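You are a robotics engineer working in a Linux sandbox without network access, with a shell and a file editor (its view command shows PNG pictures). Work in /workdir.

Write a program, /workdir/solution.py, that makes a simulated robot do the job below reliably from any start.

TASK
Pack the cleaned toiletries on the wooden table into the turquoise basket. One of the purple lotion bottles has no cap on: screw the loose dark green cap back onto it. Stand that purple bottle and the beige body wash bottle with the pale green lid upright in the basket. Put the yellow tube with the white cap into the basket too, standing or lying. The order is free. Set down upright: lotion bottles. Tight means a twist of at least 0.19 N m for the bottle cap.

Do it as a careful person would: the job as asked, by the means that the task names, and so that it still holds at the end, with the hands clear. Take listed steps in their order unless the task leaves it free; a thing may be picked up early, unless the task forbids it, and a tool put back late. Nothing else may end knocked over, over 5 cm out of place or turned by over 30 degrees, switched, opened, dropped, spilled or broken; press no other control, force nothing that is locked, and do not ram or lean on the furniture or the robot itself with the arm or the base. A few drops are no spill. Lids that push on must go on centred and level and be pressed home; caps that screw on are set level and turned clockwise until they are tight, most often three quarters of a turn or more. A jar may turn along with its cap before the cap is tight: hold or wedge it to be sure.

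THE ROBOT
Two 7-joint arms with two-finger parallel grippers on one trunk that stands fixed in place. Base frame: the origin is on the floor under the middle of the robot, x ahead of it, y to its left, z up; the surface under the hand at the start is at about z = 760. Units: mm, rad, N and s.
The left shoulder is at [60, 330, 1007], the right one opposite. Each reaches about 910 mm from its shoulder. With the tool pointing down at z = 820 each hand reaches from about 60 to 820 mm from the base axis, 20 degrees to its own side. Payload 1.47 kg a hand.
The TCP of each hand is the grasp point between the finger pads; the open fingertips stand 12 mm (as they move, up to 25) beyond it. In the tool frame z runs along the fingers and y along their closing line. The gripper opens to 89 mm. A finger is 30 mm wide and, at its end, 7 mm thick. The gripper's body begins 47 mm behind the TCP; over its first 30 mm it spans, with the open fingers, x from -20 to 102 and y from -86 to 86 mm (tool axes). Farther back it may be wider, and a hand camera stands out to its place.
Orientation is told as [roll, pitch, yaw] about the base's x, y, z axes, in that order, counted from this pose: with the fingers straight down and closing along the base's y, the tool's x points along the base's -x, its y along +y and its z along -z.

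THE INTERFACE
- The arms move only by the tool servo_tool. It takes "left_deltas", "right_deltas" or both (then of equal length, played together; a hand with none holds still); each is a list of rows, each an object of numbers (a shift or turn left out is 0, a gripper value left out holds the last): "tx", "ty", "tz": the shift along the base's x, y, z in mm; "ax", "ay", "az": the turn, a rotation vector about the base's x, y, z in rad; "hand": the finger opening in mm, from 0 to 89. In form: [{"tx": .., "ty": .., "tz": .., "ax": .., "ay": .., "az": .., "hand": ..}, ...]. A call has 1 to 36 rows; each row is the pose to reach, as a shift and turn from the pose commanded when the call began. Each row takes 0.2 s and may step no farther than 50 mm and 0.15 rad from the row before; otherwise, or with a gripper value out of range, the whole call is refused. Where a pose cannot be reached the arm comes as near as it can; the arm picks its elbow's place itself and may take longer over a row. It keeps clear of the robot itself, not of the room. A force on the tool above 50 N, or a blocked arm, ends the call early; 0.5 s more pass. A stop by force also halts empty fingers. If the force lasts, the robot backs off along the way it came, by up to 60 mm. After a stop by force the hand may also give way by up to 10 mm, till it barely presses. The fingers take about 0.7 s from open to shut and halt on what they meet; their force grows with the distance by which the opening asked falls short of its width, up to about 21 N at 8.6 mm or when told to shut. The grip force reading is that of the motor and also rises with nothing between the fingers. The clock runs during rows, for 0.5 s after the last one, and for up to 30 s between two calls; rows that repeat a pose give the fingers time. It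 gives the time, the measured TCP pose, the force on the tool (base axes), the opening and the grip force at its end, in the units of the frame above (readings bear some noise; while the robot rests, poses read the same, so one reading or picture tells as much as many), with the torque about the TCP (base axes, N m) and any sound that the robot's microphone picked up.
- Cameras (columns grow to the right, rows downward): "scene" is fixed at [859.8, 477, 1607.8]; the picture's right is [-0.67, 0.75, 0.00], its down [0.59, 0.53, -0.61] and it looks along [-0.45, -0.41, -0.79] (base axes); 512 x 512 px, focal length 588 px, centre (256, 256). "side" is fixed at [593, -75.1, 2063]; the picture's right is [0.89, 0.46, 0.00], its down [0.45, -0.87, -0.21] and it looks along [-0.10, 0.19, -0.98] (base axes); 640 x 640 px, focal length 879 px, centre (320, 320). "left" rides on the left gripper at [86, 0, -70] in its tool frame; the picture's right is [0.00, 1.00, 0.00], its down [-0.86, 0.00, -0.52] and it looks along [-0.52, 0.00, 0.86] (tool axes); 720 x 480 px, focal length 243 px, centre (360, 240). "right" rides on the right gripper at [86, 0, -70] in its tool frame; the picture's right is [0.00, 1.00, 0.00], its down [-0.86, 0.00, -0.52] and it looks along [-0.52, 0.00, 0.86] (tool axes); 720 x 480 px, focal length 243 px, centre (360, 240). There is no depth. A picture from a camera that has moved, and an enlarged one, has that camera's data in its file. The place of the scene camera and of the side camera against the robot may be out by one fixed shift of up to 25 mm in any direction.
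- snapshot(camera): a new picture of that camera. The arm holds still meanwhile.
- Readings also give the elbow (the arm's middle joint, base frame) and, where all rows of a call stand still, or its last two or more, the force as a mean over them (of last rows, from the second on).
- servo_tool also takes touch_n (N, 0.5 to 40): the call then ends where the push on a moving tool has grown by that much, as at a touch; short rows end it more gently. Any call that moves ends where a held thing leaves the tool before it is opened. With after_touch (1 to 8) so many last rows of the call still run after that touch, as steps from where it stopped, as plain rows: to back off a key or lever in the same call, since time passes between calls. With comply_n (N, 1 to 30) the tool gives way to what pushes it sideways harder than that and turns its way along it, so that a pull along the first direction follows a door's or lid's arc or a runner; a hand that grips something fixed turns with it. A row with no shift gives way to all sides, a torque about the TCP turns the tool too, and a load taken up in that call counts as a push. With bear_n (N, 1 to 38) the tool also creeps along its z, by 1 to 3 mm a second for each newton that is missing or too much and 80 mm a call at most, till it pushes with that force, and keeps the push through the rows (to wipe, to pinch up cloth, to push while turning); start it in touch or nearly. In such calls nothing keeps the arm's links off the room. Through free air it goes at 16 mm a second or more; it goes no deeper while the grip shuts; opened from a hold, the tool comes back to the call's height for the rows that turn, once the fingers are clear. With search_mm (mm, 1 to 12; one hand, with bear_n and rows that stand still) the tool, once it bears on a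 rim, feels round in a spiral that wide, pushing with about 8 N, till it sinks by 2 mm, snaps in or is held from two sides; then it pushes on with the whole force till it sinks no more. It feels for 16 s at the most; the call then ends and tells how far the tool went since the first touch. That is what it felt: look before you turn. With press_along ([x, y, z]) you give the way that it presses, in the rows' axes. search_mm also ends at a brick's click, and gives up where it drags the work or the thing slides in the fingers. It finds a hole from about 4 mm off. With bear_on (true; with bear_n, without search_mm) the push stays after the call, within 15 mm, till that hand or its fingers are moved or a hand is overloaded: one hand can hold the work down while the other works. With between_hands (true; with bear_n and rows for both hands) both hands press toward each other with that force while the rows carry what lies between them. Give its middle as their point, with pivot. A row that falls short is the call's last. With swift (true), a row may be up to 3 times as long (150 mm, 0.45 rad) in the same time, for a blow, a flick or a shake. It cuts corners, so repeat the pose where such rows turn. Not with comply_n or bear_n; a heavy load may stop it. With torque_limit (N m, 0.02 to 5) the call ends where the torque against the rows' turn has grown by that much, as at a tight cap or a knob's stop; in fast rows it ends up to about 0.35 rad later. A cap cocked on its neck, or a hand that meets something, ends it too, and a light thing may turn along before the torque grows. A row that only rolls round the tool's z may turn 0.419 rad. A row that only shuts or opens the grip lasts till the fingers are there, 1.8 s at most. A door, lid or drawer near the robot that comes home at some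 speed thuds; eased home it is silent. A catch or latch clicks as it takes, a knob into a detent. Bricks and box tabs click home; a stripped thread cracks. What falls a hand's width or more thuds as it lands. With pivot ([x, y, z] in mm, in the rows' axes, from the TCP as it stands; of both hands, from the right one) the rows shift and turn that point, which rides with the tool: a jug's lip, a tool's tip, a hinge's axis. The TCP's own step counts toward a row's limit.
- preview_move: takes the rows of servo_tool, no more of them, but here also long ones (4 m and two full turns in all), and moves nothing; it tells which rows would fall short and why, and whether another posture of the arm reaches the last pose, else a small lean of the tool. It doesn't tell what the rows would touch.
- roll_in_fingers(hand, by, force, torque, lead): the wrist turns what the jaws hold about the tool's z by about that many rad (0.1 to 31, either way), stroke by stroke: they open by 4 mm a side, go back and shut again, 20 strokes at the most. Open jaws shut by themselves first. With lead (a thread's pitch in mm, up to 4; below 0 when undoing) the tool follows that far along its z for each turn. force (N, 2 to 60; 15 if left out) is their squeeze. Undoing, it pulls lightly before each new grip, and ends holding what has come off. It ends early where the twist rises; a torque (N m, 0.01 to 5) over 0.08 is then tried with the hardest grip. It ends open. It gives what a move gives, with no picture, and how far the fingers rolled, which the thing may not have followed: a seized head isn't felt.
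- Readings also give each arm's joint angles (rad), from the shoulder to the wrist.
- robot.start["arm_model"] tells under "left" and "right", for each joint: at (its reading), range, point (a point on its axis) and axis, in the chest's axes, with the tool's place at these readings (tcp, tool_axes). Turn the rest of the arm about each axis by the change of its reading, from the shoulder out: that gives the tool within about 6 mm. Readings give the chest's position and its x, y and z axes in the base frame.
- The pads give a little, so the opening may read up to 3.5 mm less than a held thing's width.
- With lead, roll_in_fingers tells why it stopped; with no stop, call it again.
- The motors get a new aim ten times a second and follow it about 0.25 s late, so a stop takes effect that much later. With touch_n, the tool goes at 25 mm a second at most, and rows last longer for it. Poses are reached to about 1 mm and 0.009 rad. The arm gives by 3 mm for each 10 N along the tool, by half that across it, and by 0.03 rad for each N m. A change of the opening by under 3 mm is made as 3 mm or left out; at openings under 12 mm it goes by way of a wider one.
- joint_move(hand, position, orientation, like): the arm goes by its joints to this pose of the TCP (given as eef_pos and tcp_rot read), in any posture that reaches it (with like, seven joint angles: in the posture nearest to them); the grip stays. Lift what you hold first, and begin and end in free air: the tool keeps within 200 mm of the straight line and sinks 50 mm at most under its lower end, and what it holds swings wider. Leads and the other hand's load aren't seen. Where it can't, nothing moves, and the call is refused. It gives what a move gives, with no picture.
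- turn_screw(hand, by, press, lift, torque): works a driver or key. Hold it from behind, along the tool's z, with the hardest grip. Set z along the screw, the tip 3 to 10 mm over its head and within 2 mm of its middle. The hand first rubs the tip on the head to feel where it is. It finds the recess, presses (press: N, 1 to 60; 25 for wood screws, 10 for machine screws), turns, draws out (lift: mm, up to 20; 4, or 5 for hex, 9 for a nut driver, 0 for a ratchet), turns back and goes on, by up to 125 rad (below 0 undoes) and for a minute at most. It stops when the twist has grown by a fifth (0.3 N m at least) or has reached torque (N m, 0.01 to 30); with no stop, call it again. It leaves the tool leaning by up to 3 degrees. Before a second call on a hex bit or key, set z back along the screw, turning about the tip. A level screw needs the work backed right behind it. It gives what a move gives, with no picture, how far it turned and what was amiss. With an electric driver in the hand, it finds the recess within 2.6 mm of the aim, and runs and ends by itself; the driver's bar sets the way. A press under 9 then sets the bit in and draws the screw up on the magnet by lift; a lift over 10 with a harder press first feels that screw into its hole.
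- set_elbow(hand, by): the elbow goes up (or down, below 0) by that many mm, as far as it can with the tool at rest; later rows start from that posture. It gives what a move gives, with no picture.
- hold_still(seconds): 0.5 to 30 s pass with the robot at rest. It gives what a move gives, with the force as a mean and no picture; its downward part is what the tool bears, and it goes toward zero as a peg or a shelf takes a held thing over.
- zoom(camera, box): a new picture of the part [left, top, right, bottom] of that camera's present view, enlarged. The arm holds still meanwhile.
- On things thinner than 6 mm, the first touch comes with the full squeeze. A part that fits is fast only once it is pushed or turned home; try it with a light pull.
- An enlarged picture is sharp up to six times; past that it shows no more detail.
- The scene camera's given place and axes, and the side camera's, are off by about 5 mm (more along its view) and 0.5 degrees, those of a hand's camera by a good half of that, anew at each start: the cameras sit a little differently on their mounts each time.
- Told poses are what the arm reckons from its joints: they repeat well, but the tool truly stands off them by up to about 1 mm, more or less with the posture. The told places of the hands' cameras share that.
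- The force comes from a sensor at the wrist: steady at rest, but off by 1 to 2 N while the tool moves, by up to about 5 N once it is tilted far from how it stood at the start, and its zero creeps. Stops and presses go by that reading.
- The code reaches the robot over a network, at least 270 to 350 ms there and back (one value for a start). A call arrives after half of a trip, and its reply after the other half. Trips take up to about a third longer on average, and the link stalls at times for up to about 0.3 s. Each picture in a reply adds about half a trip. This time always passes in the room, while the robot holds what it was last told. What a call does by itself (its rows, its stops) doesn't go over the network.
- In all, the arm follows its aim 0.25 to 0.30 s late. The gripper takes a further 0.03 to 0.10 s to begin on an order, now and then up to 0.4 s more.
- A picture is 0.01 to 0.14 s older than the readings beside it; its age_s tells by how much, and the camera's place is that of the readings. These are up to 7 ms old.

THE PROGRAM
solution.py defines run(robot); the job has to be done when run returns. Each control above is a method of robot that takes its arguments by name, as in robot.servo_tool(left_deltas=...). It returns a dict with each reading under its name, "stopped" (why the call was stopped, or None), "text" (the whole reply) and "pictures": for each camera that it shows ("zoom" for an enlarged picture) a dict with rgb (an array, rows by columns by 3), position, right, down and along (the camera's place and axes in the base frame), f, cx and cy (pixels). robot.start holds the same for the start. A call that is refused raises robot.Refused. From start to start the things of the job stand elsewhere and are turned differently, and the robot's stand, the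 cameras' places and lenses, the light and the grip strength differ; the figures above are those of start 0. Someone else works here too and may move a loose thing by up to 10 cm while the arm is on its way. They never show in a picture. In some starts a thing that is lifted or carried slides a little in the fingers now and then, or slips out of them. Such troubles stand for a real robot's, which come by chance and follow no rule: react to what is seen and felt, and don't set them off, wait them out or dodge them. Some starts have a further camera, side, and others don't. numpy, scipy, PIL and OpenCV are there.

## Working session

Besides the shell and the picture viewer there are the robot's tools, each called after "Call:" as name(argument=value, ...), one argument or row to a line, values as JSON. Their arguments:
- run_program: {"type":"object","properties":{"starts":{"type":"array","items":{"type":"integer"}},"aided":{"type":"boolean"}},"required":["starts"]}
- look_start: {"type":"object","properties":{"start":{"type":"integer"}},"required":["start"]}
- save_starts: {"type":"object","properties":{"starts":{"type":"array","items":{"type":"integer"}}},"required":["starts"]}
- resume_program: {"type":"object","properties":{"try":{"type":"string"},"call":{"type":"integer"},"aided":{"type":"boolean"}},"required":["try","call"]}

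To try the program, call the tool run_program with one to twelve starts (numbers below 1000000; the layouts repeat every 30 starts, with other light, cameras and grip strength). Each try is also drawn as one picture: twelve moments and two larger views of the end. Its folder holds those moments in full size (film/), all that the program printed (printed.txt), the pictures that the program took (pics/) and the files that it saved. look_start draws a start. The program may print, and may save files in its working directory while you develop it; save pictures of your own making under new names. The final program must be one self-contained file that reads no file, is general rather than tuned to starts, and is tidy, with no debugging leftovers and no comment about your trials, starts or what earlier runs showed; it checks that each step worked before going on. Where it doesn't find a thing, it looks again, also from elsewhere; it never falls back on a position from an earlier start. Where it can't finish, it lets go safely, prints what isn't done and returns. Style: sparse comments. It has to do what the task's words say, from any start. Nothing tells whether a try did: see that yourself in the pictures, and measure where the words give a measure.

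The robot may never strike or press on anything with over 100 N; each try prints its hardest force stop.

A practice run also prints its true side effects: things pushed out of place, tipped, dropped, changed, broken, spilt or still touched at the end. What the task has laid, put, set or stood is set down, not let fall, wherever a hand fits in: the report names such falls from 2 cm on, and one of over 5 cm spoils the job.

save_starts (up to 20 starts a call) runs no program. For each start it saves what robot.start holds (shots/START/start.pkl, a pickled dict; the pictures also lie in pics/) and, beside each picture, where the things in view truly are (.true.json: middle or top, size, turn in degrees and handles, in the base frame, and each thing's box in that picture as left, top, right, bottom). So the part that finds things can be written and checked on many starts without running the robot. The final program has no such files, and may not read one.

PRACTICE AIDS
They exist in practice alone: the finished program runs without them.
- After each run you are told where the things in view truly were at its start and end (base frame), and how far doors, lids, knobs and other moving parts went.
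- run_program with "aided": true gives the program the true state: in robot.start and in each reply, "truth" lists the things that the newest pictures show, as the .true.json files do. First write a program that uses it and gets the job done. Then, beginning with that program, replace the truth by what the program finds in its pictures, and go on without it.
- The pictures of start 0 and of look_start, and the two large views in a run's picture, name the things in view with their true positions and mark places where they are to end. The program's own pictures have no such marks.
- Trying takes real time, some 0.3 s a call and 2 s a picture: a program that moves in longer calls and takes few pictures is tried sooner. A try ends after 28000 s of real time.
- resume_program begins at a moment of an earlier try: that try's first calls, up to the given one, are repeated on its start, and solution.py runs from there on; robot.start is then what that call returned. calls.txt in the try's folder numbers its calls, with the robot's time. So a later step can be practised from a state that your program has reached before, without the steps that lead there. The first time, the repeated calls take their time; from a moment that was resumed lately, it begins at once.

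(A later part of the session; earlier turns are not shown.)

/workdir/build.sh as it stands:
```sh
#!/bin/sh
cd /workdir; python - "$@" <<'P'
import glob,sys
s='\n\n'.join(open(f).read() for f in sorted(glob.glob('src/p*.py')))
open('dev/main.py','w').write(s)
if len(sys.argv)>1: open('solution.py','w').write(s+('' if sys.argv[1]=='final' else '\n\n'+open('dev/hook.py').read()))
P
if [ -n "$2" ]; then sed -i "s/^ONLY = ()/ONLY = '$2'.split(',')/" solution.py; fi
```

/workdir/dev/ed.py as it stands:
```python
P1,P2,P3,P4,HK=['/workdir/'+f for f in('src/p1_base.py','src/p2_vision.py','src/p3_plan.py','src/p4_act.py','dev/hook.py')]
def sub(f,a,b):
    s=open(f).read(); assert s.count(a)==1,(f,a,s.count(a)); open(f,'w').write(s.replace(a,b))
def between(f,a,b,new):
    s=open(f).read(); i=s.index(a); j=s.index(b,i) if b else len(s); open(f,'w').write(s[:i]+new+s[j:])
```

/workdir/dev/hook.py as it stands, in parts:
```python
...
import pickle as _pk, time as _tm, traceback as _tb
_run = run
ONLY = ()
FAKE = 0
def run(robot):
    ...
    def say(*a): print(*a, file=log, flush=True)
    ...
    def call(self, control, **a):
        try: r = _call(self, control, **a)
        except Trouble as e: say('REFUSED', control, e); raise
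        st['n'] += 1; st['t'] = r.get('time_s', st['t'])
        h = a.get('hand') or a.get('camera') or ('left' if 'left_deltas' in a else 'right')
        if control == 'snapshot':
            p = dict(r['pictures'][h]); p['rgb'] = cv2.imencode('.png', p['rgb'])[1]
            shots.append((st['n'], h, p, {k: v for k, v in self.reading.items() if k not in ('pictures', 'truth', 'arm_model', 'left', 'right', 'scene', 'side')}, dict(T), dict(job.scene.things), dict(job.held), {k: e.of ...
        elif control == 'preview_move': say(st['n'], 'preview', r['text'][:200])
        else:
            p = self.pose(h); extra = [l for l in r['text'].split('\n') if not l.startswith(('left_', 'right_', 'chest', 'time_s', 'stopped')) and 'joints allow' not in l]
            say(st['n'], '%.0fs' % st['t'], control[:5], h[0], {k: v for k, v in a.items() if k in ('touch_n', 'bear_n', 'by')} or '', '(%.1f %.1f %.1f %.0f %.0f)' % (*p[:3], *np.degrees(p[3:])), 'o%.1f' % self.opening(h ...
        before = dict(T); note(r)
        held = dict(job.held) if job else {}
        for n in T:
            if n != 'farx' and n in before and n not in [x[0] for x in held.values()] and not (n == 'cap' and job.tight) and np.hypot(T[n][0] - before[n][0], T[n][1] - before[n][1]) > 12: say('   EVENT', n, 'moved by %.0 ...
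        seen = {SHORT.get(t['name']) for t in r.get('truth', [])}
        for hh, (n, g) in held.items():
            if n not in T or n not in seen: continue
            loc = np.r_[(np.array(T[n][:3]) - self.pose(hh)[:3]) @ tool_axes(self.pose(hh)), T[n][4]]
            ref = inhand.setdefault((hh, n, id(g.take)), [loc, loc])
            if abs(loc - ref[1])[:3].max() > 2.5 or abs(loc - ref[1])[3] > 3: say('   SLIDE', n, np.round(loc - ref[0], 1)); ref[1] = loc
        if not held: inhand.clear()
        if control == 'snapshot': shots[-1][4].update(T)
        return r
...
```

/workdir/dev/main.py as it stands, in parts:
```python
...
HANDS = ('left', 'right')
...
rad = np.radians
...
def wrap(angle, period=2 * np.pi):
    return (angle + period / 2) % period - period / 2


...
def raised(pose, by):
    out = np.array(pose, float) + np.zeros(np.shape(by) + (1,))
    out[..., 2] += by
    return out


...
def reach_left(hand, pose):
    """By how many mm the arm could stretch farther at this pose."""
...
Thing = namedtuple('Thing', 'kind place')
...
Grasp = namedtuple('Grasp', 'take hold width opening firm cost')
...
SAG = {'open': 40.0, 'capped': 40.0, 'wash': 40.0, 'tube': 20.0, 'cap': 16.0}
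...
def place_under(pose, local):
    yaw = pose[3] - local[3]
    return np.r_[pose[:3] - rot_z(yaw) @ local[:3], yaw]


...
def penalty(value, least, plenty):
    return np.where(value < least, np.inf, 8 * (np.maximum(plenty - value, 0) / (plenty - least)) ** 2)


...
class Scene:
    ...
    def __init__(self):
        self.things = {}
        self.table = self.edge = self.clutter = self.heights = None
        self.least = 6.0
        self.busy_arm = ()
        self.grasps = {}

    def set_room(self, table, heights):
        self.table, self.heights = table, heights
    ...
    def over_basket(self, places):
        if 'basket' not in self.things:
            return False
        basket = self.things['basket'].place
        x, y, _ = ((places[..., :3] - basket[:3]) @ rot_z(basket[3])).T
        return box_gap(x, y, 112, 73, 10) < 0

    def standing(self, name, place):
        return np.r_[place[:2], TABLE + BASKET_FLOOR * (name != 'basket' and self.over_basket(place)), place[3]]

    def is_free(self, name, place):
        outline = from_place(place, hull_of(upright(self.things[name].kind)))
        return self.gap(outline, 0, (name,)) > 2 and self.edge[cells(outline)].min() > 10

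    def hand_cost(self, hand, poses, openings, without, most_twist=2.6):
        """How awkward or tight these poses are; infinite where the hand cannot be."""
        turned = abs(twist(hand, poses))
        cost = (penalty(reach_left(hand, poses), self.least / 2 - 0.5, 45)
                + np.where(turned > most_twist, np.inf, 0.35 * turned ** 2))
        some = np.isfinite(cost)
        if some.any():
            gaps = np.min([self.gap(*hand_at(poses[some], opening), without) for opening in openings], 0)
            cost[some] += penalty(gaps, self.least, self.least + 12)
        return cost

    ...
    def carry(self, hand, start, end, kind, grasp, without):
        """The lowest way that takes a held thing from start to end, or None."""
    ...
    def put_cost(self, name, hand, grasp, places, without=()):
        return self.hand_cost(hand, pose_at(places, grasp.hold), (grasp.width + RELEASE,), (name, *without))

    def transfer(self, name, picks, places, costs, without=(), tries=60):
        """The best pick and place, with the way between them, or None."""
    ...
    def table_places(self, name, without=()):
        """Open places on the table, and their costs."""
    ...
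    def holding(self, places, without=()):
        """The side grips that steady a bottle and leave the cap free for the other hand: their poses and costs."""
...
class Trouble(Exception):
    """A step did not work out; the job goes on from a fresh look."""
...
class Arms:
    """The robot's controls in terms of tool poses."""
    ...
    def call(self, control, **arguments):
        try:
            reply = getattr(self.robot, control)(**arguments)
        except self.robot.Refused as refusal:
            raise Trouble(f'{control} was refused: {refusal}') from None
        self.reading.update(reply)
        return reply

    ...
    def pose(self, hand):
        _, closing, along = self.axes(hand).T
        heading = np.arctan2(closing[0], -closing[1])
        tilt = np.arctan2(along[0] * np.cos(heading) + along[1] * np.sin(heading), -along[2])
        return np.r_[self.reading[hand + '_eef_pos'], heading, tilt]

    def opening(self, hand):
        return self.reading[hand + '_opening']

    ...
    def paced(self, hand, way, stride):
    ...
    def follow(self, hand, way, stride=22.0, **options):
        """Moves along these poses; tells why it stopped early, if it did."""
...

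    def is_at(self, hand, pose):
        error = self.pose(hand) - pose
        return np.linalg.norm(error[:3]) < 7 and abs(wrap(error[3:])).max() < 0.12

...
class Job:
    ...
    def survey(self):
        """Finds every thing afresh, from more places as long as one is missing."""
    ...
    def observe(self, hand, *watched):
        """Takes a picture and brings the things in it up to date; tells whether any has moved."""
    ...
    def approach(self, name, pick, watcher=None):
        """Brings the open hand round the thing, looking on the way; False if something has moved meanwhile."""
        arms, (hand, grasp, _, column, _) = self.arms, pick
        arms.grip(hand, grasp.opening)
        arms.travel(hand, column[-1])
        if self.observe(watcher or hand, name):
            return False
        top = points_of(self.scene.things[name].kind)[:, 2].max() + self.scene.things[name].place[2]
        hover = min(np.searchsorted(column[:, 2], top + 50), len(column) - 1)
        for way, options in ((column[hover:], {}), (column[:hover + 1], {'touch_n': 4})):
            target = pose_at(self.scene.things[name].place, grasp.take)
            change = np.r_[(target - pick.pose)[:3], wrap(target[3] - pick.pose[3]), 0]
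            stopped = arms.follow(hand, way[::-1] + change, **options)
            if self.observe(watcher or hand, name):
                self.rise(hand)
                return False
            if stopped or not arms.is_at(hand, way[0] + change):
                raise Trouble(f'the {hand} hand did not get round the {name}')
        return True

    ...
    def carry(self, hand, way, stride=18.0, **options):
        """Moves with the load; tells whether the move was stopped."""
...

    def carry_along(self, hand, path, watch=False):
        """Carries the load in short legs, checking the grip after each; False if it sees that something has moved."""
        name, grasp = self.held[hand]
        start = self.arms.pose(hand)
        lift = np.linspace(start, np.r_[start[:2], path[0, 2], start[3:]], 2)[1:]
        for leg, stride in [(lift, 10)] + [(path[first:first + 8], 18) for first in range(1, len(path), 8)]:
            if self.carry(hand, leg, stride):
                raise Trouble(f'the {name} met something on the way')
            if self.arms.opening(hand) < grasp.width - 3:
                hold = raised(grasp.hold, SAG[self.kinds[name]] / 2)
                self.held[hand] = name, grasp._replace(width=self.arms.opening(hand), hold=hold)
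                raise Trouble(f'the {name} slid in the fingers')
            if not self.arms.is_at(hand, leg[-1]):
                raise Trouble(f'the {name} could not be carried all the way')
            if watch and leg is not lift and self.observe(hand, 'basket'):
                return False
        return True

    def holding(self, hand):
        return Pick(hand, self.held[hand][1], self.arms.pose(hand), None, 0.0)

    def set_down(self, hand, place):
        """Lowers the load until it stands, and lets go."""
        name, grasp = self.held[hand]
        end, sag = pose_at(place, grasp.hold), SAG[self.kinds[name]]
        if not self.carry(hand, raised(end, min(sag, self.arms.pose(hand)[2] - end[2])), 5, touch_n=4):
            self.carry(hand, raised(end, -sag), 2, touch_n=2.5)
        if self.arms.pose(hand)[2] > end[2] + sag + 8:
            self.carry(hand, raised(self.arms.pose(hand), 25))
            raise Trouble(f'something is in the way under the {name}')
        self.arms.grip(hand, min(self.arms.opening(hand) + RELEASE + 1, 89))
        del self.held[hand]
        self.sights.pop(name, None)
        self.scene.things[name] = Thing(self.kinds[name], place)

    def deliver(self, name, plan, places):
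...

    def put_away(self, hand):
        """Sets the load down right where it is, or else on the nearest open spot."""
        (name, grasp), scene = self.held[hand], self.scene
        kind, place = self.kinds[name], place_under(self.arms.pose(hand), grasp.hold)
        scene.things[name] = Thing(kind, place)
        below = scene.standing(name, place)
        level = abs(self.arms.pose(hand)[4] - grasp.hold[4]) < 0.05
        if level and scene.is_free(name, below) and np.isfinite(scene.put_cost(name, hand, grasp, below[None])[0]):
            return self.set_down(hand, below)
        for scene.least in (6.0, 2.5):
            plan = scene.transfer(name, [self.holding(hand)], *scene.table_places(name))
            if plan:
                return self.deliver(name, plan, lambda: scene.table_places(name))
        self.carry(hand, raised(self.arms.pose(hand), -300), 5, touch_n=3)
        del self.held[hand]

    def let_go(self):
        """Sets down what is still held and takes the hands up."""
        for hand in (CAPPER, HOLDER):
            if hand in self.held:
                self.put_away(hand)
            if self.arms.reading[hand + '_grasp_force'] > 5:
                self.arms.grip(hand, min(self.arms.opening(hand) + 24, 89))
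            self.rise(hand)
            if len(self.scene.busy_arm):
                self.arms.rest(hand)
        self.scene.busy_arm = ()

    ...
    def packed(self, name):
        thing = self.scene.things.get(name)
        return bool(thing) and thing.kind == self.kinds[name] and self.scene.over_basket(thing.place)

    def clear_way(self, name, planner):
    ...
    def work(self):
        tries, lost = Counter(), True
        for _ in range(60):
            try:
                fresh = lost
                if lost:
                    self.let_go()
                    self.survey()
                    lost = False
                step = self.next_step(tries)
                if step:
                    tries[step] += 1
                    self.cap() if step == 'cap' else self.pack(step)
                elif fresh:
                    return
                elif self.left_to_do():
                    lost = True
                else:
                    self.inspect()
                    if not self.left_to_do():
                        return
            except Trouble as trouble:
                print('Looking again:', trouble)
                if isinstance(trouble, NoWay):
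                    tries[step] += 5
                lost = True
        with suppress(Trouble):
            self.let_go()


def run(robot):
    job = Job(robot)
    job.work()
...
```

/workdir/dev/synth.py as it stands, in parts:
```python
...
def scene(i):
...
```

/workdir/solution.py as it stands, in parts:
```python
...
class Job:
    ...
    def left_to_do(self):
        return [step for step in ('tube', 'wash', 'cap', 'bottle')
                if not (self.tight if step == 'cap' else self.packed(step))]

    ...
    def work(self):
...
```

```bash
cd /workdir && ./build.sh && cp dev/main.py solution.py && cat >> solution.py <<'E'

def run(robot):
    a = Arms(robot); h = 'left'
    print(a.pose(h).round(2), a.reading['left_joint angles'])
    P = np.array([(564,2,903,-23,45),(584,66,903,-32,45),(603,132,905,-40,45),(613,165,1000,-45,45),(624,197,1088,-50,45),(645,261,1088,-58,45),(660,315,1088,-65,45),(665,332,960,-68,45),(665,332,867,-68,45)],float)
    P[:,3:] = rad(P[:,3:])
    for stride in (45, 25):
        way = a.paced(h, P, stride)
        rows = a.rows(h, way)
        print(len(way))
        try:
            r = robot.preview_move(**rows)
            print({k: v for k, v in r.items() if k not in ('text',)}); print(r['text'])
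        except robot.Refused as e: print('refused', e)
    r = robot.preview_move(**a.rows(h, a.paced(h, P[:3], 45))); print(r)
    for p in P:
        r = a.follow(h, p, 18)
        print(a.pose(h)[:3].round(), a.reading['left_joint angles'], r, [l for l in a.reading['text'].split('\n') if 'reach' in l])
E
```

```text
(no output)
```

Call:
resume_program(
  try="020_start1094",
  call=148,
)

```text
start 1094: the program ran to its end; ended at 366 s after 12 calls; force stops 0; side effects: plum bottle is still touched; picture: runs/023_start1094/film.png
truly, at the start (base frame, mm): slim lotion bottle middle [736.0, -222.0, 840.0], turned 159.0 degrees; basket top [686.0, 276.0, 764.0], turned -56.0 degrees; body wash bottle middle [543.0, -206.0, 821.0], turned -4.0 degrees; sun lotion tube middle [569.0, -158.0, 774.0], turned -82.0 degrees; plastic basket middle [686.0, 276.0, 800.0], turned -56.0 degrees; wipes pack flap middle [527.0, -403.0, 797.0], turned to -0.0 degrees (shut 0.0, open 176.0); wet wipe middle [528.0, -408.0, 783.0], its own corners [[608.0, -342.0, 783.0], [430.0, -372.0, 783.0], [437.0, -409.0, 784.0], [614.0, -379.0, 784.0]], 66% lying open; wipes pack middle [527.0, -404.0, 778.0], turned -170.0 degrees; body wash bottle lid middle [543.0, -206.0, 889.0], turned to -0.0 degrees (shut 0.0, open 150.0)
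truly, at the end (base frame, mm): slim lotion bottle middle [667.0, 326.0, 843.0], turned 114.0 degrees; basket top [687.0, 276.0, 764.0], turned -56.0 degrees; body wash bottle middle [694.0, 209.0, 824.0], turned -23.0 degrees; sun lotion tube middle [699.0, 266.0, 777.0], turned -108.0 degrees; plastic basket middle [687.0, 276.0, 800.0], turned -56.0 degrees; bottle cap middle [666.0, 325.0, 923.0], turned -140.0 degrees; tube cap middle [640.0, 285.0, 782.0], turned -108.0 degrees; body wash bottle lid middle [694.0, 209.0, 892.0], turned to -0.0 degrees (shut 0.0, open 150.0); sponge middle [650.0, 520.0, 776.0]; nail brush middle [630.0, 640.0, 777.0], turned -15.0 degrees; wipes pack flap middle [527.0, -403.0, 797.0], turned to -0.0 degrees (shut 0.0, open 176.0); face wash tube middle [954.0, 72.0, 833.0], turned -82.0 degrees; waste tub middle [780.0, 700.0, 813.0], turned -90.0 degrees; wet wipe middle [528.0, -408.0, 783.0], its own corners [[608.0, -342.0, 783.0], [430.0, -372.0, 783.0], [437.0, -409.0, 784.0], [614.0, -379.0, 784.0]], 66% lying open; tube cap middle [954.0, 72.0, 771.0], turned -82.0 degrees; wipes pack middle [527.0, -404.0, 778.0], turned -170.0 degrees
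truly, parts that move: wipes pack flap turns from 0 (shut) to 176 (open) degrees: -0 at the start, -0 to -0 on the way, -0 at the end; body wash bottle lid turns from 0 (shut) to 150 (open) degrees: -0 at the start, -0 to -0 on the way, -0 at the end; shampoo bottle lid turns from 0 (shut) to 150 (open) degrees: -0 at the start, -0 to -0 on the way, -0 at the end
[ 5.647e+02  2.100e+00  8.716e+02 -3.900e-01  7.900e-01] [1.299, 0.475, -0.827, 2.283, -0.513, -0.307, 0.833]
16
{'stopped': None, 'every row is in reach': '', 'pictures': {}}
every row is in reach
29
{'stopped': None, 'every row is in reach': '', 'pictures': {}}
every row is in reach
{'stopped': None, 'text': 'every row is in reach', 'every row is in reach': '', 'pictures': {}}
[564.   2. 903.] [1.286, 0.354, -0.808, 2.281, -0.552, -0.202, 0.798] None []
[584.  65. 903.] [0.513, 0.272, -0.246, 2.267, -0.97, -0.293, 0.796] None []
[603. 133. 906.] [0.134, 0.365, -0.101, 2.032, -1.705, -0.476, 1.25] None []
[613. 166. 999.] [0.213, 0.354, -0.283, 1.696, -2.126, -0.78, 1.682] None []
[ 624.  197. 1088.] [0.185, 0.438, -0.367, 1.307, -2.232, -1.093, 1.855] None []
[ 645.  260. 1088.] [-0.03, 0.724, -0.358, 0.867, -2.138, -1.4, 1.761] None []
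[ 650.  289. 1089.] [-0.105, 0.955, -0.564, 0.475, -1.902, -1.599, 1.806] None ['left hand out of reach, approached as far as the arm can: row 3 (row 3: joint 6 at its end (1 is at the shoulder); short by 15.0 mm and 0.035 rad)']
[663. 328. 968.] [-0.197, 1.21, -0.604, 0.408, -1.794, -1.604, 1.56] None ['left hand out of reach, approached as far as the arm can: row 8 (row 8: joint 6 at its end (1 is at the shoulder); short by 9.0 mm and 0.017 rad)']
[665. 331. 874.] [-0.113, 1.178, -0.572, 0.845, -1.796, -1.454, 1.21] None []
```

```bash
cd /workdir && cp dev/main.py solution.py && cat >> solution.py <<'E'

def run(robot):
    a = Arms(robot); h = 'left'
    start = a.pose(h)
    P = np.array([(564,2,903,-23,45),(584,66,903,-32,45),(603,132,905,-40,45),(613,165,1000,-45,45),(624,197,1088,-50,45),(645,261,1088,-58,45),(660,315,1088,-65,45),(665,332,960,-68,45)],float)
    P[:,3:] = rad(P[:,3:])
    def show(t): print(t, a.pose(h)[:3].round(), a.reading['left_joint angles'], a.reading['time_s'], [l[-90:] for l in a.reading['text'].split('\n') if 'reach' in l])
    a.follow(h, P, 22); show('whole')
    a.follow(h, P[::-1], 22); show('back')
    for p in P[1:7]:
        a.follow(h, p, 18); show('leg')
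    print(robot.preview_move(**a.rows(h, a.paced(h, P[7:], 20)))['text'])
    for by in (80, -160):
        a.call('set_elbow', hand=h, by=by); show('elbow %d' % by)
    a.follow(h, P[5::-1], 18); show('retrace')
E
```

```text
(no output)
```

Call:
resume_program(
  try="020_start1094",
  call=148,
)

```text
start 1094: the program ran to its end; ended at 382 s after 12 calls; force stops 0; side effects: plum bottle is still touched; picture: runs/024_start1094/film.png
truly, at the start (base frame, mm): slim lotion bottle middle [736.0, -222.0, 840.0], turned 159.0 degrees; basket top [686.0, 276.0, 764.0], turned -56.0 degrees; body wash bottle middle [543.0, -206.0, 821.0], turned -4.0 degrees; sun lotion tube middle [569.0, -158.0, 774.0], turned -82.0 degrees; plastic basket middle [686.0, 276.0, 800.0], turned -56.0 degrees; wipes pack flap middle [527.0, -403.0, 797.0], turned to -0.0 degrees (shut 0.0, open 176.0); wet wipe middle [528.0, -408.0, 783.0], its own corners [[608.0, -342.0, 783.0], [430.0, -372.0, 783.0], [437.0, -409.0, 784.0], [614.0, -379.0, 784.0]], 66% lying open; wipes pack middle [527.0, -404.0, 778.0], turned -170.0 degrees; body wash bottle lid middle [543.0, -206.0, 889.0], turned to -0.0 degrees (shut 0.0, open 150.0)
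truly, at the end (base frame, mm): slim lotion bottle middle [566.0, 1.0, 862.0], turned 161.0 degrees; basket top [687.0, 276.0, 764.0], turned -56.0 degrees; body wash bottle middle [694.0, 209.0, 824.0], turned -23.0 degrees; sun lotion tube middle [698.0, 268.0, 777.0], turned -117.0 degrees; plastic basket middle [687.0, 276.0, 800.0], turned -56.0 degrees; bottle cap middle [566.0, 0.0, 941.0], turned -94.0 degrees; body wash bottle lid middle [694.0, 209.0, 892.0], turned to -0.0 degrees (shut 0.0, open 150.0); tube cap middle [643.0, 296.0, 783.0], turned -117.0 degrees; wipes pack flap middle [527.0, -403.0, 797.0], turned to -0.0 degrees (shut 0.0, open 176.0); bottle cap middle [951.0, -12.0, 924.0], turned -87.0 degrees; wide lotion bottle middle [951.0, -12.0, 842.0], turned -87.0 degrees; wet wipe middle [528.0, -408.0, 783.0], its own corners [[608.0, -342.0, 783.0], [430.0, -372.0, 783.0], [437.0, -409.0, 784.0], [614.0, -379.0, 784.0]], 66% lying open; face wash tube middle [954.0, 72.0, 833.0], turned -82.0 degrees; shampoo bottle lid middle [953.0, -116.0, 915.0], turned to -0.0 degrees (shut 0.0, open 150.0); wipes pack middle [527.0, -404.0, 778.0], turned -170.0 degrees; shampoo bottle middle [953.0, -116.0, 833.0], turned -88.0 degrees
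truly, parts that move: wipes pack flap turns from 0 (shut) to 176 (open) degrees: -0 at the start, -0 to -0 on the way, -0 at the end; body wash bottle lid turns from 0 (shut) to 150 (open) degrees: -0 at the start, -0 to -0 on the way, -0 at the end; shampoo bottle lid turns from 0 (shut) to 150 (open) degrees: -0 at the start, -0 to -0 on the way, -0 at the end
whole [665. 332. 959.] [-1.285, 1.3, 1.599, 1.742, -0.709, 0.998, -0.915] 353.5 []
back [565.   1. 904.] [1.248, 0.335, -0.637, 2.311, 0.124, -0.204, 0.185] 360.0 []
leg [582.  66. 902.] [0.171, 0.248, 0.185, 2.351, -0.497, -0.248, 0.305] 361.9 []
leg [604. 132. 906.] [-0.808, 0.487, 0.984, 2.272, -0.984, -0.099, 0.293] 363.6 []
leg [612. 167. 999.] [-1.288, 0.798, 1.592, 2.199, -0.871, 0.375, -0.035] 365.8 []
leg [ 624.  196. 1088.] [-1.333, 0.913, 1.794, 2.002, -0.712, 0.705, -0.248] 367.9 []
leg [ 645.  261. 1088.] [-1.309, 1.061, 1.777, 1.824, -0.648, 0.92, -0.548] 369.7 []
leg [ 660.  315. 1088.] [-1.255, 1.152, 1.772, 1.62, -0.614, 1.133, -0.768] 371.4 []
every row is in reach
elbow 80 [ 660.  316. 1088.] [-1.293, 0.763, 1.503, 1.648, -0.084, 1.004, -1.087] 373.6 []
elbow -160 [ 660.  316. 1088.] [-1.143, 1.456, 2.014, 1.581, -0.991, 1.353, -0.585] 375.5 []
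retrace [565.   2. 903.] [-0.717, 1.253, 1.59, 2.183, -2.059, 1.082, 1.3] 381.6 []
```

```bash
cd /workdir && grep -h "out of reach" runs/01[678]*/log.txt runs/021*/log.txt | grep -o "([^()]*at its end[^)]*)[^)]*)\|short by [0-9.]* mm and [0-9.]* rad" | sort | uniq -c | sort -rn | head -20; cp dev/main.py solution.py && cat >> solution.py <<'E'

def run(robot):
    a = Arms(robot); h = 'left'
    P = np.array([(564,2,903,-23,45),(584,66,903,-32,45),(603,132,905,-40,45),(613,165,1000,-45,45),(624,197,1088,-50,45),(645,261,1088,-58,45),(660,315,1088,-65,45),(665,332,960,-68,45),(665,332,867,-68,45)],float)
    P[:,3:] = rad(P[:,3:])
    for k in range(6):
        a.follow(h, P[k], 18)
        print(k, a.reading['left_joint angles'], robot.preview_move(**a.rows(h, a.paced(h, P[k+1:], 30)))['text'][:420])
    far = np.array([(800,330,1000,-.3,0.3),(1000,330,1000,-.3,0.3)])
    print(robot.preview_move(**a.rows(h, a.paced(h, far, 30)))['text'][:900])
E
```

```text
      3 short by 3.0 mm and 0.087 rad
      1 short by 4.0 mm and 0.035 rad
      1 short by 3.0 mm and 0.07 rad
      1 short by 20.0 mm and 0.0 rad
      1 short by 11.0 mm and 0.0 rad
```

Call:
resume_program(
  try="020_start1094",
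  call=148,
)

```text
start 1094: the program ran to its end; ended at 360 s after 13 calls; force stops 0; side effects: plum bottle is still touched; picture: runs/025_start1094/film.png
truly, at the start (base frame, mm): slim lotion bottle middle [736.0, -222.0, 840.0], turned 159.0 degrees; basket top [686.0, 276.0, 764.0], turned -56.0 degrees; body wash bottle middle [543.0, -206.0, 821.0], turned -4.0 degrees; sun lotion tube middle [569.0, -158.0, 774.0], turned -82.0 degrees; plastic basket middle [686.0, 276.0, 800.0], turned -56.0 degrees; wipes pack flap middle [527.0, -403.0, 797.0], turned to -0.0 degrees (shut 0.0, open 176.0); wet wipe middle [528.0, -408.0, 783.0], its own corners [[608.0, -342.0, 783.0], [430.0, -372.0, 783.0], [437.0, -409.0, 784.0], [614.0, -379.0, 784.0]], 66% lying open; wipes pack middle [527.0, -404.0, 778.0], turned -170.0 degrees; body wash bottle lid middle [543.0, -206.0, 889.0], turned to -0.0 degrees (shut 0.0, open 150.0)
truly, at the end (base frame, mm): slim lotion bottle middle [648.0, 257.0, 1056.0], turned 124.0 degrees; basket top [687.0, 276.0, 764.0], turned -56.0 degrees; body wash bottle middle [694.0, 209.0, 824.0], turned -23.0 degrees; sun lotion tube middle [698.0, 268.0, 777.0], turned -117.0 degrees; plastic basket middle [687.0, 276.0, 800.0], turned -56.0 degrees; bottle cap middle [647.0, 256.0, 1136.0], turned -130.0 degrees; body wash bottle lid middle [694.0, 209.0, 892.0], turned to -0.0 degrees (shut 0.0, open 150.0); tube cap middle [643.0, 296.0, 783.0], turned -117.0 degrees; wipes pack flap middle [527.0, -403.0, 797.0], turned to -0.0 degrees (shut 0.0, open 176.0); wet wipe middle [528.0, -408.0, 783.0], its own corners [[608.0, -342.0, 783.0], [430.0, -372.0, 783.0], [437.0, -409.0, 784.0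], [614.0, -379.0, 784.0]], 66% lying open; sponge middle [650.0, 520.0, 776.0]; wipes pack middle [527.0, -404.0, 778.0], turned -170.0 degrees; bottle cap middle [951.0, -12.0, 924.0], turned -87.0 degrees; face wash tube middle [954.0, 72.0, 833.0], turned -82.0 degrees
truly, parts that move: wipes pack flap turns from 0 (shut) to 176 (open) degrees: -0 at the start, -0 to -0 on the way, -0 at the end; body wash bottle lid turns from 0 (shut) to 150 (open) degrees: -0 at the start, -0 to -0 on the way, -0 at the end; shampoo bottle lid turns from 0 (shut) to 150 (open) degrees: -0 at the start, -0 to -0 on the way, -0 at the end
0 [1.279, 0.356, -0.801, 2.279, -0.552, -0.202, 0.798] every row is in reach
1 [0.487, 0.267, -0.222, 2.267, -0.984, -0.284, 0.805] every row is in reach
2 [0.141, 0.367, -0.112, 2.039, -1.679, -0.483, 1.223] left hand would fall short: row 11, 12, 13, 14, 15 (row 11: joint 6 at its end (1 is at the shoulder); short by 28.0 mm and 0.052 rad; another posture of the arm reaches the last pose)
3 [0.222, 0.353, -0.293, 1.7, -2.122, -0.778, 1.676] left hand would fall short: row 7, 8, 9, 10, 11 (row 7: joint 6 at its end (1 is at the shoulder); short by 20.0 mm and 0.035 rad; another posture of the arm reaches the last pose)
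4 [0.194, 0.449, -0.379, 1.29, -2.231, -1.107, 1.868] left hand would fall short: row 4, 5, 6, 7, 8 (row 4: the arm is stretched; short by 25.0 mm and 0.052 rad; another posture of the arm reaches the last pose)
5 [-0.028, 0.724, -0.367, 0.873, -2.133, -1.401, 1.754] left hand would fall short: row 1, 2, 3, 4, 5 (row 1: joint 6 at its end (1 is at the shoulder); short by 5.0 mm and 0.0 rad; another posture of the arm reaches the last pose)
left hand would fall short: row 2, 3, 4, 5, 6, 7, 8, 9, 10, 11, 12, 13, 14, 15, 16 (row 2: the arm is stretched; short by 8.0 mm and 0.035 rad; no clear posture reaches the last pose from here)
```

```bash
cd /workdir/dev && python - <<'E'
from ed import *
sub(P3, """        self.busy_arm = ()
        self.grasps = {}
""", """        self.busy_arm = ()
        self.grasps = {}
        self.missed = {hand: [] for hand in HANDS}  # poses that the hand set out for and did not reach
""")
sub(P3, """    def hand_cost(self, hand, poses, openings, without, most_twist=2.6):""",
"""    def setbacks(self, hand, poses):
        \"\"\"How often the hand has failed to get to about these poses.\"\"\"
        return sum((np.hypot(*(poses - pose)[..., :2].T) < 60) & (abs(wrap(poses - pose)[..., 3:]) < [0.4, 0.1]).all(-1)
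                   for pose in self.missed[hand])

    def hand_cost(self, hand, poses, openings, without, most_twist=2.6):""")
sub(P3, """        cost = (penalty(reach_left(hand, poses), self.least / 2 - 0.5, 45)
""", """        cost = (penalty(reach_left(hand, poses), self.least / 2 - 0.5, 45) + 12 * self.setbacks(hand, poses)
""")
sub(P4, """    def is_at(self, hand, pose):""", """    def can_follow(self, hand, way):
        rows = self.rows(hand, self.paced(hand, way, 30)[:28])
        return 'fall short' not in self.call('preview_move', **rows)['text']

    def is_at(self, hand, pose):""")
sub(P4, """            if stopped or not arms.is_at(hand, way[0] + change):
""", """            if stopped or not arms.is_at(hand, way[0] + change):
                self.scene.missed[hand].append(pick.pose)
""")
between(P4, "    def carry_along(", "    def holding(self, hand):", '''    def carry_leg(self, hand, path, first, last, stride):
        """Carries the load along a part of its path and checks the grip; backs out if the arm falls short."""
        name, grasp = self.held[hand]
        if self.carry(hand, path[first:last], stride):
            raise Trouble(f'the {name} met something on the way')
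        if self.arms.opening(hand) < grasp.width - 3:
            hold = raised(grasp.hold, SAG[self.kinds[name]] / 2)
            self.held[hand] = name, grasp._replace(width=self.arms.opening(hand), hold=hold)
            raise Trouble(f'the {name} slid in the fingers')
        if not self.arms.is_at(hand, path[:last][-1]):
            self.scene.missed[hand].append(path[-1])
            self.carry(hand, path[:last][::-1], 25)
            raise Trouble(f'the {name} could not be carried all the way')

    def carry_along(self, hand, path, watch=False):
        """Carries the load in short legs; False if it sees that something has moved."""
        start, done = self.arms.pose(hand), 1
        path = np.vstack([np.r_[start[:2], path[0, 2], start[3:]], path[1:]])
        self.carry_leg(hand, path, 0, done, 10)
        while done < len(path):
            if self.arms.can_follow(hand, path[done:]):
                self.carry_leg(hand, path, done, done + 8, 18)
                done += 8
            else:
                # The arm picks its posture call by call, so legs can lead it to a joint's end that one call avoids.
                self.carry(hand, path[:done][::-1])
                done = len(path)
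                self.carry_leg(hand, path, 0, done, 30)
            if watch and self.observe(hand, 'basket'):
                return False
        return True

''')
sub(P4, """        if not self.carry(hand, raised(end, min(sag, self.arms.pose(hand)[2] - end[2])), 5, touch_n=4):
            self.carry(hand, raised(end, -sag), 2, touch_n=2.5)
        if self.arms.pose(hand)[2] > end[2] + sag + 8:
            self.carry(hand, raised(self.arms.pose(hand), 25))
            raise Trouble(f'something is in the way under the {name}')
""", """        touched = (self.carry(hand, raised(end, min(sag, self.arms.pose(hand)[2] - end[2])), 5, touch_n=4)
                   or self.carry(hand, raised(end, -sag), 2, touch_n=2.5))
        if self.arms.pose(hand)[2] > end[2] + (sag + 8 if touched else 5):
            self.scene.missed[hand].append(end)
            self.carry(hand, raised(self.arms.pose(hand), 25))
            raise Trouble(f'the {name} did not get down to its place')
""")
between(P4, "    def put_away(", "    def let_go(", '''    def put_aside(self, hand):
        """Sets the load down right where it is, or else on the nearest open spot."""
        (name, grasp), scene, pose = self.held[hand], self.scene, self.arms.pose(hand)
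        scene.things[name] = Thing(self.kinds[name], place_under(pose, grasp.hold))
        below = scene.standing(name, scene.things[name].place)
        if (abs(pose[4] - grasp.hold[4]) < 0.05 and not scene.setbacks(hand, pose) and scene.is_free(name, below)
                and np.isfinite(scene.put_cost(name, hand, grasp, below[None])[0])):
            return self.set_down(hand, below)
        plan = scene.transfer(name, [self.holding(hand)], *scene.table_places(name))
        if plan:
            self.deliver(name, plan, lambda: scene.table_places(name))

    def unload(self, hand):
        """Puts aside what the hand holds; failing that, lowers it until it bears on something."""
        for self.scene.least in (self.scene.least, 6.0, 2.5, 2.5):
            if hand in self.held:
                with suppress(Trouble):
                    self.put_aside(hand)
        if hand in self.held:
            self.carry(hand, raised(self.arms.pose(hand), -300), 5, touch_n=3)
            del self.held[hand]

''')
sub(P4, """            if hand in self.held:
                self.put_away(hand)
""", """            self.unload(hand)
""")
sub(P4, """        return bool(thing) and thing.kind == self.kinds[name] and self.scene.over_basket(thing.place)
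""", """        return (bool(thing) and thing.kind == self.kinds[name] and self.scene.over_basket(thing.place)
                and name not in dict(self.held.values()))
""")
sub(P4, """        with suppress(Trouble):
            self.let_go()


""", """        with suppress(Trouble):
            self.let_go()
            self.survey()


""")
E
cd /workdir && ./build.sh && awk 'length>120 {print FILENAME": "FNR": "length}' src/*.py; cat dev/logic.py | head -70
```

```text
from synth import *
class Fake(Job):
    def __init__(s,sc):
        s.scene=sc; s.kinds={'basket':'basket','bottle':'open','wash':'wash','tube':'tube','cap':'cap'}; s.held={}; s.tight=s.basket_shifted=False; s.log=[]
    def move(s,name,places):
        picks=s.scene.picks(name); p=s.scene.transfer(name,picks,*places()) if picks else None
        if not p: return False
        s.scene.things[name]=Thing(s.kinds[name],p.place); s.log.append('%s:%s%s%s(c%.0f)'%(name[0],p.pick.hand[0],'B' if s.scene.over_basket(p.place) else 'T','!' if s.scene.least<5 else '',p.cost)); return True
    def slide(s,name,p):
        t0=time.time()
        if not p: return False
        old=s.scene.things[name]; s.scene.things[name]=old._replace(place=p.place); g=p.pick.grasp
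        s.log.append('[%s %s %s%s x%.0f t%.0f reach%.0f d(%.0f %.0f %.0f) c%.0f]'%(name[:2],p.pick.hand[0],'pull' if g.width else 'push','!' if s.scene.least<5 else '',g.take[0],np.degrees(g.take[4]),reach_left(p.pick.hand,p.pick.pose),*(p.place-old.place)[:2],np.degrees((p.place-old.place)[3]),p.cost)); return True
    def peer(s,name): return False
    def screw(s):
        sc=s.scene; neck=sc.things['bottle'].place; h=sc.hold(neck)
        sc.busy_arm=np.r_[arm_balls(HOLDER,easy_posture(HOLDER,h.pose)),np.column_stack(hand_at(h.pose,38))]
        places=spread(neck[0],neck[1],rad(np.arange(0,360,30)),TABLE+CAP_ABOVE)
        p=sc.transfer('cap',sc.picks('cap',hands=[CAPPER]),places,np.zeros(len(places))); sc.busy_arm=()
        if not p: raise Trouble('cap cannot be taken')
        s.kinds['bottle'],s.tight='capped',True; del s.kinds['cap'],sc.things['cap']; sc.things['bottle']=Thing('capped',neck); s.log.append('SCREW')
    def go(s,only=None):
        t0=time.time()
        for _ in range(16):
            left=s.left_to_do()
            if not left or (only and left[0]!=only): return 'ok '+' '.join(s.log)+' %.0fs'%(time.time()-t0)
            try: s.cap() if left[0]=='cap' else s.pack(left[0])
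            except Trouble as e: return 'FAIL '+' '.join(s.log)+' '+str(e)
        return 'LOOP '+' '.join(s.log)
if __name__=='__main__':
    for i in map(int,sys.argv[2:]): print(i,Fake(scene(i)).go(sys.argv[1] if sys.argv[1]!='all' else None),flush=True)
```

```bash
cd /workdir/dev && python - <<'E'
from ed import *
sub(P4, """        for self.scene.least in (self.scene.least, 6.0, 2.5, 2.5):
            if hand in self.held:
                with""", """        for least in (self.scene.least, 6.0, 2.5, 2.5):
            if hand in self.held:
                self.scene.least = least
                with""")
sub(HK, """elif control == 'preview_move': say(st['n'], 'preview', r['text'][:200])""", """elif control == 'preview_move':
            st['n'] -= 1
            if 'fall short' in r['text']: say('   EVENT preview', r['text'][:200])""")
E
cd /workdir && ./build.sh dev && python - <<'E'
s=open('solution.py').read()
s=s.replace("_run = run\n", '''def _run(robot):
    job = Job(robot); job.kinds['bottle'], job.tight = 'capped', True; del job.kinds['cap']
    job.work(); print('left', job.left_to_do())
''')
open('solution.py','w').write(s)
E
```

```text
(no output)
```

Call:
resume_program(
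  try="020_start1094",
  call=140,
  aided=true,
)

```text
start 1094: the program ran to its end; ended at 432 s after 51 calls; force stops 0; side effects: none; picture: runs/026_start1094/film.png
truly, at the start (base frame, mm): slim lotion bottle middle [736.0, -222.0, 840.0], turned 159.0 degrees; basket top [686.0, 276.0, 764.0], turned -56.0 degrees; body wash bottle middle [543.0, -206.0, 821.0], turned -4.0 degrees; sun lotion tube middle [569.0, -158.0, 774.0], turned -82.0 degrees; plastic basket middle [686.0, 276.0, 800.0], turned -56.0 degrees; wipes pack flap middle [527.0, -403.0, 797.0], turned to -0.0 degrees (shut 0.0, open 176.0); wet wipe middle [528.0, -408.0, 783.0], its own corners [[608.0, -342.0, 783.0], [430.0, -372.0, 783.0], [437.0, -409.0, 784.0], [614.0, -379.0, 784.0]], 66% lying open; wipes pack middle [527.0, -404.0, 778.0], turned -170.0 degrees; body wash bottle lid middle [543.0, -206.0, 889.0], turned to -0.0 degrees (shut 0.0, open 150.0)
truly, at the end (base frame, mm): slim lotion bottle middle [673.0, 339.0, 843.0], turned 155.0 degrees; basket top [687.0, 276.0, 764.0], turned -56.0 degrees; body wash bottle middle [694.0, 209.0, 824.0], turned -23.0 degrees; sun lotion tube middle [698.0, 268.0, 777.0], turned -117.0 degrees; plastic basket middle [687.0, 276.0, 800.0], turned -56.0 degrees; wipes pack flap middle [527.0, -403.0, 797.0], turned to -0.0 degrees (shut 0.0, open 176.0); wet wipe middle [528.0, -408.0, 783.0], its own corners [[608.0, -342.0, 783.0], [430.0, -372.0, 783.0], [437.0, -409.0, 784.0], [614.0, -379.0, 784.0]], 66% lying open; bottle cap middle [673.0, 339.0, 923.0], turned -100.0 degrees; wipes pack middle [527.0, -404.0, 778.0], turned -170.0 degrees
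truly, parts that move: wipes pack flap turns from 0 (shut) to 176 (open) degrees: -0 at the start, -0 to -0 on the way, -0 at the end; body wash bottle lid turns from 0 (shut) to 150 (open) degrees: -0 at the start, -0 to -0 on the way, -0 at the end; shampoo bottle lid turns from 0 (shut) to 150 (open) degrees: -0 at the start, -0 to -0 on the way, -0 at the end
left []
```

```bash
cd /workdir && grep -c "EVENT preview" runs/026_start1094/log.txt; cp dev/main.py solution.py && cat >> solution.py <<'E'

def run(robot):
    job = Job(robot); a = job.arms; h = 'left'; job.kinds['bottle'] = 'capped'
    P = np.array([(564,2,903,-23,45),(584,66,903,-32,45),(603,132,905,-40,45),(604,135,1088,-41,45),(624,197,1088,-50,45),(645,261,1088,-58,45),(660,315,1088,-65,45),(665,332,960,-68,45)],float)
    P[:,3:] = rad(P[:,3:])
    t = np.r_[0, 8, 16, 17, 24, 32, 38, 40]
    path = np.stack([np.interp(np.arange(41), t, c) for c in P.T], -1)
    local = np.array([0, 0, 111, 0, rad(45)])
    job.held[h] = 'bottle', Grasp(local, local, a.opening(h), 65, True, 0)
    call = a.call
    def logged(control, **k):
        r = call(control, **k)
        print(control[:7], a.pose(h)[:3].round(), a.reading['left_joint angles'][5], 'short' in r['text'])
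        return r
    a.call = logged
    if MODE: a.can_follow = lambda *x: True
    try: print(job.carry_along(h, path))
    except Trouble as e: print('trouble', e, job.scene.setbacks(h, path[-1]), job.scene.setbacks(h, a.pose(h)))
MODE = 0
E
```

```text
0
```

Call:
resume_program(
  try="020_start1094",
  call=148,
)

```text
start 1094: the program ran to its end; ended at 363 s after 8 calls; force stops 0; side effects: plum bottle is still touched; picture: runs/027_start1094/film.png
truly, at the start (base frame, mm): slim lotion bottle middle [736.0, -222.0, 840.0], turned 159.0 degrees; basket top [686.0, 276.0, 764.0], turned -56.0 degrees; body wash bottle middle [543.0, -206.0, 821.0], turned -4.0 degrees; sun lotion tube middle [569.0, -158.0, 774.0], turned -82.0 degrees; plastic basket middle [686.0, 276.0, 800.0], turned -56.0 degrees; wipes pack flap middle [527.0, -403.0, 797.0], turned to -0.0 degrees (shut 0.0, open 176.0); wet wipe middle [528.0, -408.0, 783.0], its own corners [[608.0, -342.0, 783.0], [430.0, -372.0, 783.0], [437.0, -409.0, 784.0], [614.0, -379.0, 784.0]], 66% lying open; wipes pack middle [527.0, -404.0, 778.0], turned -170.0 degrees; body wash bottle lid middle [543.0, -206.0, 889.0], turned to -0.0 degrees (shut 0.0, open 150.0)
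truly, at the end (base frame, mm): slim lotion bottle middle [667.0, 328.0, 924.0], turned 117.0 degrees; basket top [687.0, 276.0, 764.0], turned -56.0 degrees; body wash bottle middle [694.0, 209.0, 824.0], turned -23.0 degrees; sun lotion tube middle [698.0, 268.0, 777.0], turned -117.0 degrees; plastic basket middle [687.0, 276.0, 800.0], turned -56.0 degrees; bottle cap middle [666.0, 329.0, 1004.0], turned -138.0 degrees; body wash bottle lid middle [694.0, 209.0, 892.0], turned to -0.0 degrees (shut 0.0, open 150.0); tube cap middle [643.0, 296.0, 783.0], turned -117.0 degrees; sponge middle [650.0, 520.0, 776.0]; nail brush middle [630.0, 640.0, 777.0], turned -15.0 degrees; wipes pack flap middle [527.0, -403.0, 797.0], turned to -0.0 degrees (shut 0.0, open 176.0); wet wipe middle [528.0, -408.0, 783.0], its own corners [[608.0, -342.0, 783.0], [430.0, -372.0, 783.0], [437.0, -409.0, 784.0], [614.0, -379.0, 784.0]], 66% lying open; wipes pack middle [527.0, -404.0, 778.0], turned -170.0 degrees; face wash tube middle [954.0, 72.0, 833.0], turned -82.0 degrees; waste tub middle [780.0, 700.0, 813.0], turned -90.0 degrees; tube cap middle [954.0, 72.0, 771.0], turned -82.0 degrees
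truly, parts that move: wipes pack flap turns from 0 (shut) to 176 (open) degrees: -0 at the start, -0 to -0 on the way, -0 at the end; body wash bottle lid turns from 0 (shut) to 150 (open) degrees: -0 at the start, -0 to -0 on the way, -0 at the end; shampoo bottle lid turns from 0 (shut) to 150 (open) degrees: -0 at the start, -0 to -0 on the way, -0 at the end
servo_t [564.   2. 902.] -0.215 False
preview [564.   2. 902.] -0.215 False
servo_t [584.  64. 904.] -0.272 False
preview [584.  64. 904.] -0.272 False
servo_t [604. 134. 905.] -0.468 False
preview [604. 134. 905.] -0.468 True
servo_t [564.   1. 903.] -0.215 False
servo_t [666. 333. 960.] 1.03 False
True
```

```bash
cd /workdir && sed -i 's/^MODE = 0/MODE = 1/' solution.py
```

```text
(no output)
```

Call:
resume_program(
  try="020_start1094",
  call=148,
)

```text
start 1094: the program ran to its end; ended at 365 s after 8 calls; force stops 0; side effects: basket was pushed out of place; plum bottle is still touched; picture: runs/028_start1094/film.png
truly, at the start (base frame, mm): slim lotion bottle middle [736.0, -222.0, 840.0], turned 159.0 degrees; basket top [686.0, 276.0, 764.0], turned -56.0 degrees; body wash bottle middle [543.0, -206.0, 821.0], turned -4.0 degrees; sun lotion tube middle [569.0, -158.0, 774.0], turned -82.0 degrees; plastic basket middle [686.0, 276.0, 800.0], turned -56.0 degrees; wipes pack flap middle [527.0, -403.0, 797.0], turned to -0.0 degrees (shut 0.0, open 176.0); wet wipe middle [528.0, -408.0, 783.0], its own corners [[608.0, -342.0, 783.0], [430.0, -372.0, 783.0], [437.0, -409.0, 784.0], [614.0, -379.0, 784.0]], 66% lying open; wipes pack middle [527.0, -404.0, 778.0], turned -170.0 degrees; body wash bottle lid middle [543.0, -206.0, 889.0], turned to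 -0.0 degrees (shut 0.0, open 150.0)
truly, at the end (base frame, mm): slim lotion bottle middle [567.0, 1.0, 866.0], turned 161.0 degrees; basket top [568.0, 49.0, 764.0], turned 29.0 degrees; body wash bottle middle [646.0, 68.0, 824.0], turned 77.0 degrees; sun lotion tube middle [570.0, 72.0, 777.0], turned -42.0 degrees; plastic basket middle [568.0, 49.0, 800.0], turned 29.0 degrees; bottle cap middle [567.0, 1.0, 946.0], turned -93.0 degrees; body wash bottle lid middle [646.0, 68.0, 892.0], turned to -0.0 degrees (shut 0.0, open 150.0); tube cap middle [527.0, 27.0, 783.0], turned -42.0 degrees; wipes pack flap middle [527.0, -403.0, 797.0], turned to -0.0 degrees (shut 0.0, open 176.0); bottle cap middle [951.0, -12.0, 924.0], turned -87.0 degrees; wide lotion bottle middle [951.0, -12.0, 842.0], turned -87.0 degrees; wet wipe middle [528.0, -408.0, 783.0], its own corners [[608.0, -342.0, 783.0], [430.0, -372.0, 783.0], [437.0, -409.0, 784.0], [614.0, -379.0, 784.0]], 66% lying open; face wash tube middle [954.0, 72.0, 833.0], turned -82.0 degrees; wipes pack middle [527.0, -404.0, 778.0], turned -170.0 degrees; shampoo bottle lid middle [953.0, -116.0, 915.0], turned to -0.0 degrees (shut 0.0, open 150.0); shampoo bottle middle [953.0, -116.0, 833.0], turned -88.0 degrees
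truly, parts that move: wipes pack flap turns from 0 (shut) to 176 (open) degrees: -0 at the start, -0 to -0 on the way, -0 at the end; body wash bottle lid turns from 0 (shut) to 150 (open) degrees: -0 at the start, -0 to -0 on the way, -0 at the end; shampoo bottle lid turns from 0 (shut) to 150 (open) degrees: -0 at the start, -0 to -0 on the way, -0 at the end
servo_t [564.   2. 903.] -0.215 False
servo_t [584.  65. 903.] -0.271 False
servo_t [603. 133. 905.] -0.476 False
servo_t [ 624.  197. 1088.] -1.11 False
servo_t [ 645.  261. 1088.] -1.396 False
servo_t [ 650.  282. 1088.] -1.56 True
servo_t [662. 327. 978.] -1.623 True
servo_t [564.   3. 903.] -0.215 False
trouble the bottle could not be carried all the way 1 0
```

```bash
cd /workdir && ls runs/028_start1094/film; tail -9 runs/028_start1094/calls.txt; sed -i 's/        print(control\[:7\].*/        print(control[:7], a.pose(h)[:3].round(), a.reading["left_joint angles"], r.get("time_s"), [l[50:260] for l in r["text"].split("\\n") if "short" in l])/' solution.py && python - <<'E'
s=open('/workdir/solution.py').read()
s=s.replace("""    if MODE: a.can_follow""","""    follow = a.follow
    def stepwise(hand, way, stride=22., **o):
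        if stride != 25: return follow(hand, way, stride, **o)
        w = a.paced(hand, way, stride); print(w[:, :3].round().astype(int).tolist()); print(robot.preview_move(**a.rows(hand, w[:28]))['text'])
        for k in range(0, len(w), 3):
            a.call('servo_tool', **a.rows(hand, w[k:k+3]))
    a.follow = stepwise
    if MODE: a.can_follow""")
open('/workdir/solution.py','w').write(s)
E
```

```text
00_344s.png
01_344s.png
02_344s.png
03_365s.png
04_365s.png
05_365s.png
06_365s.png
07_365s.png
08_365s.png
09_365s.png
10_365s.png
11_365s.png
148 346.3 s servo_tool
149 349.1 s servo_tool
150 350.8 s servo_tool
151 352.5 s servo_tool
152 356.2 s servo_tool
153 357.9 s servo_tool
154 359.4 s servo_tool
155 362.0 s servo_tool
156 365.0 s servo_tool
```

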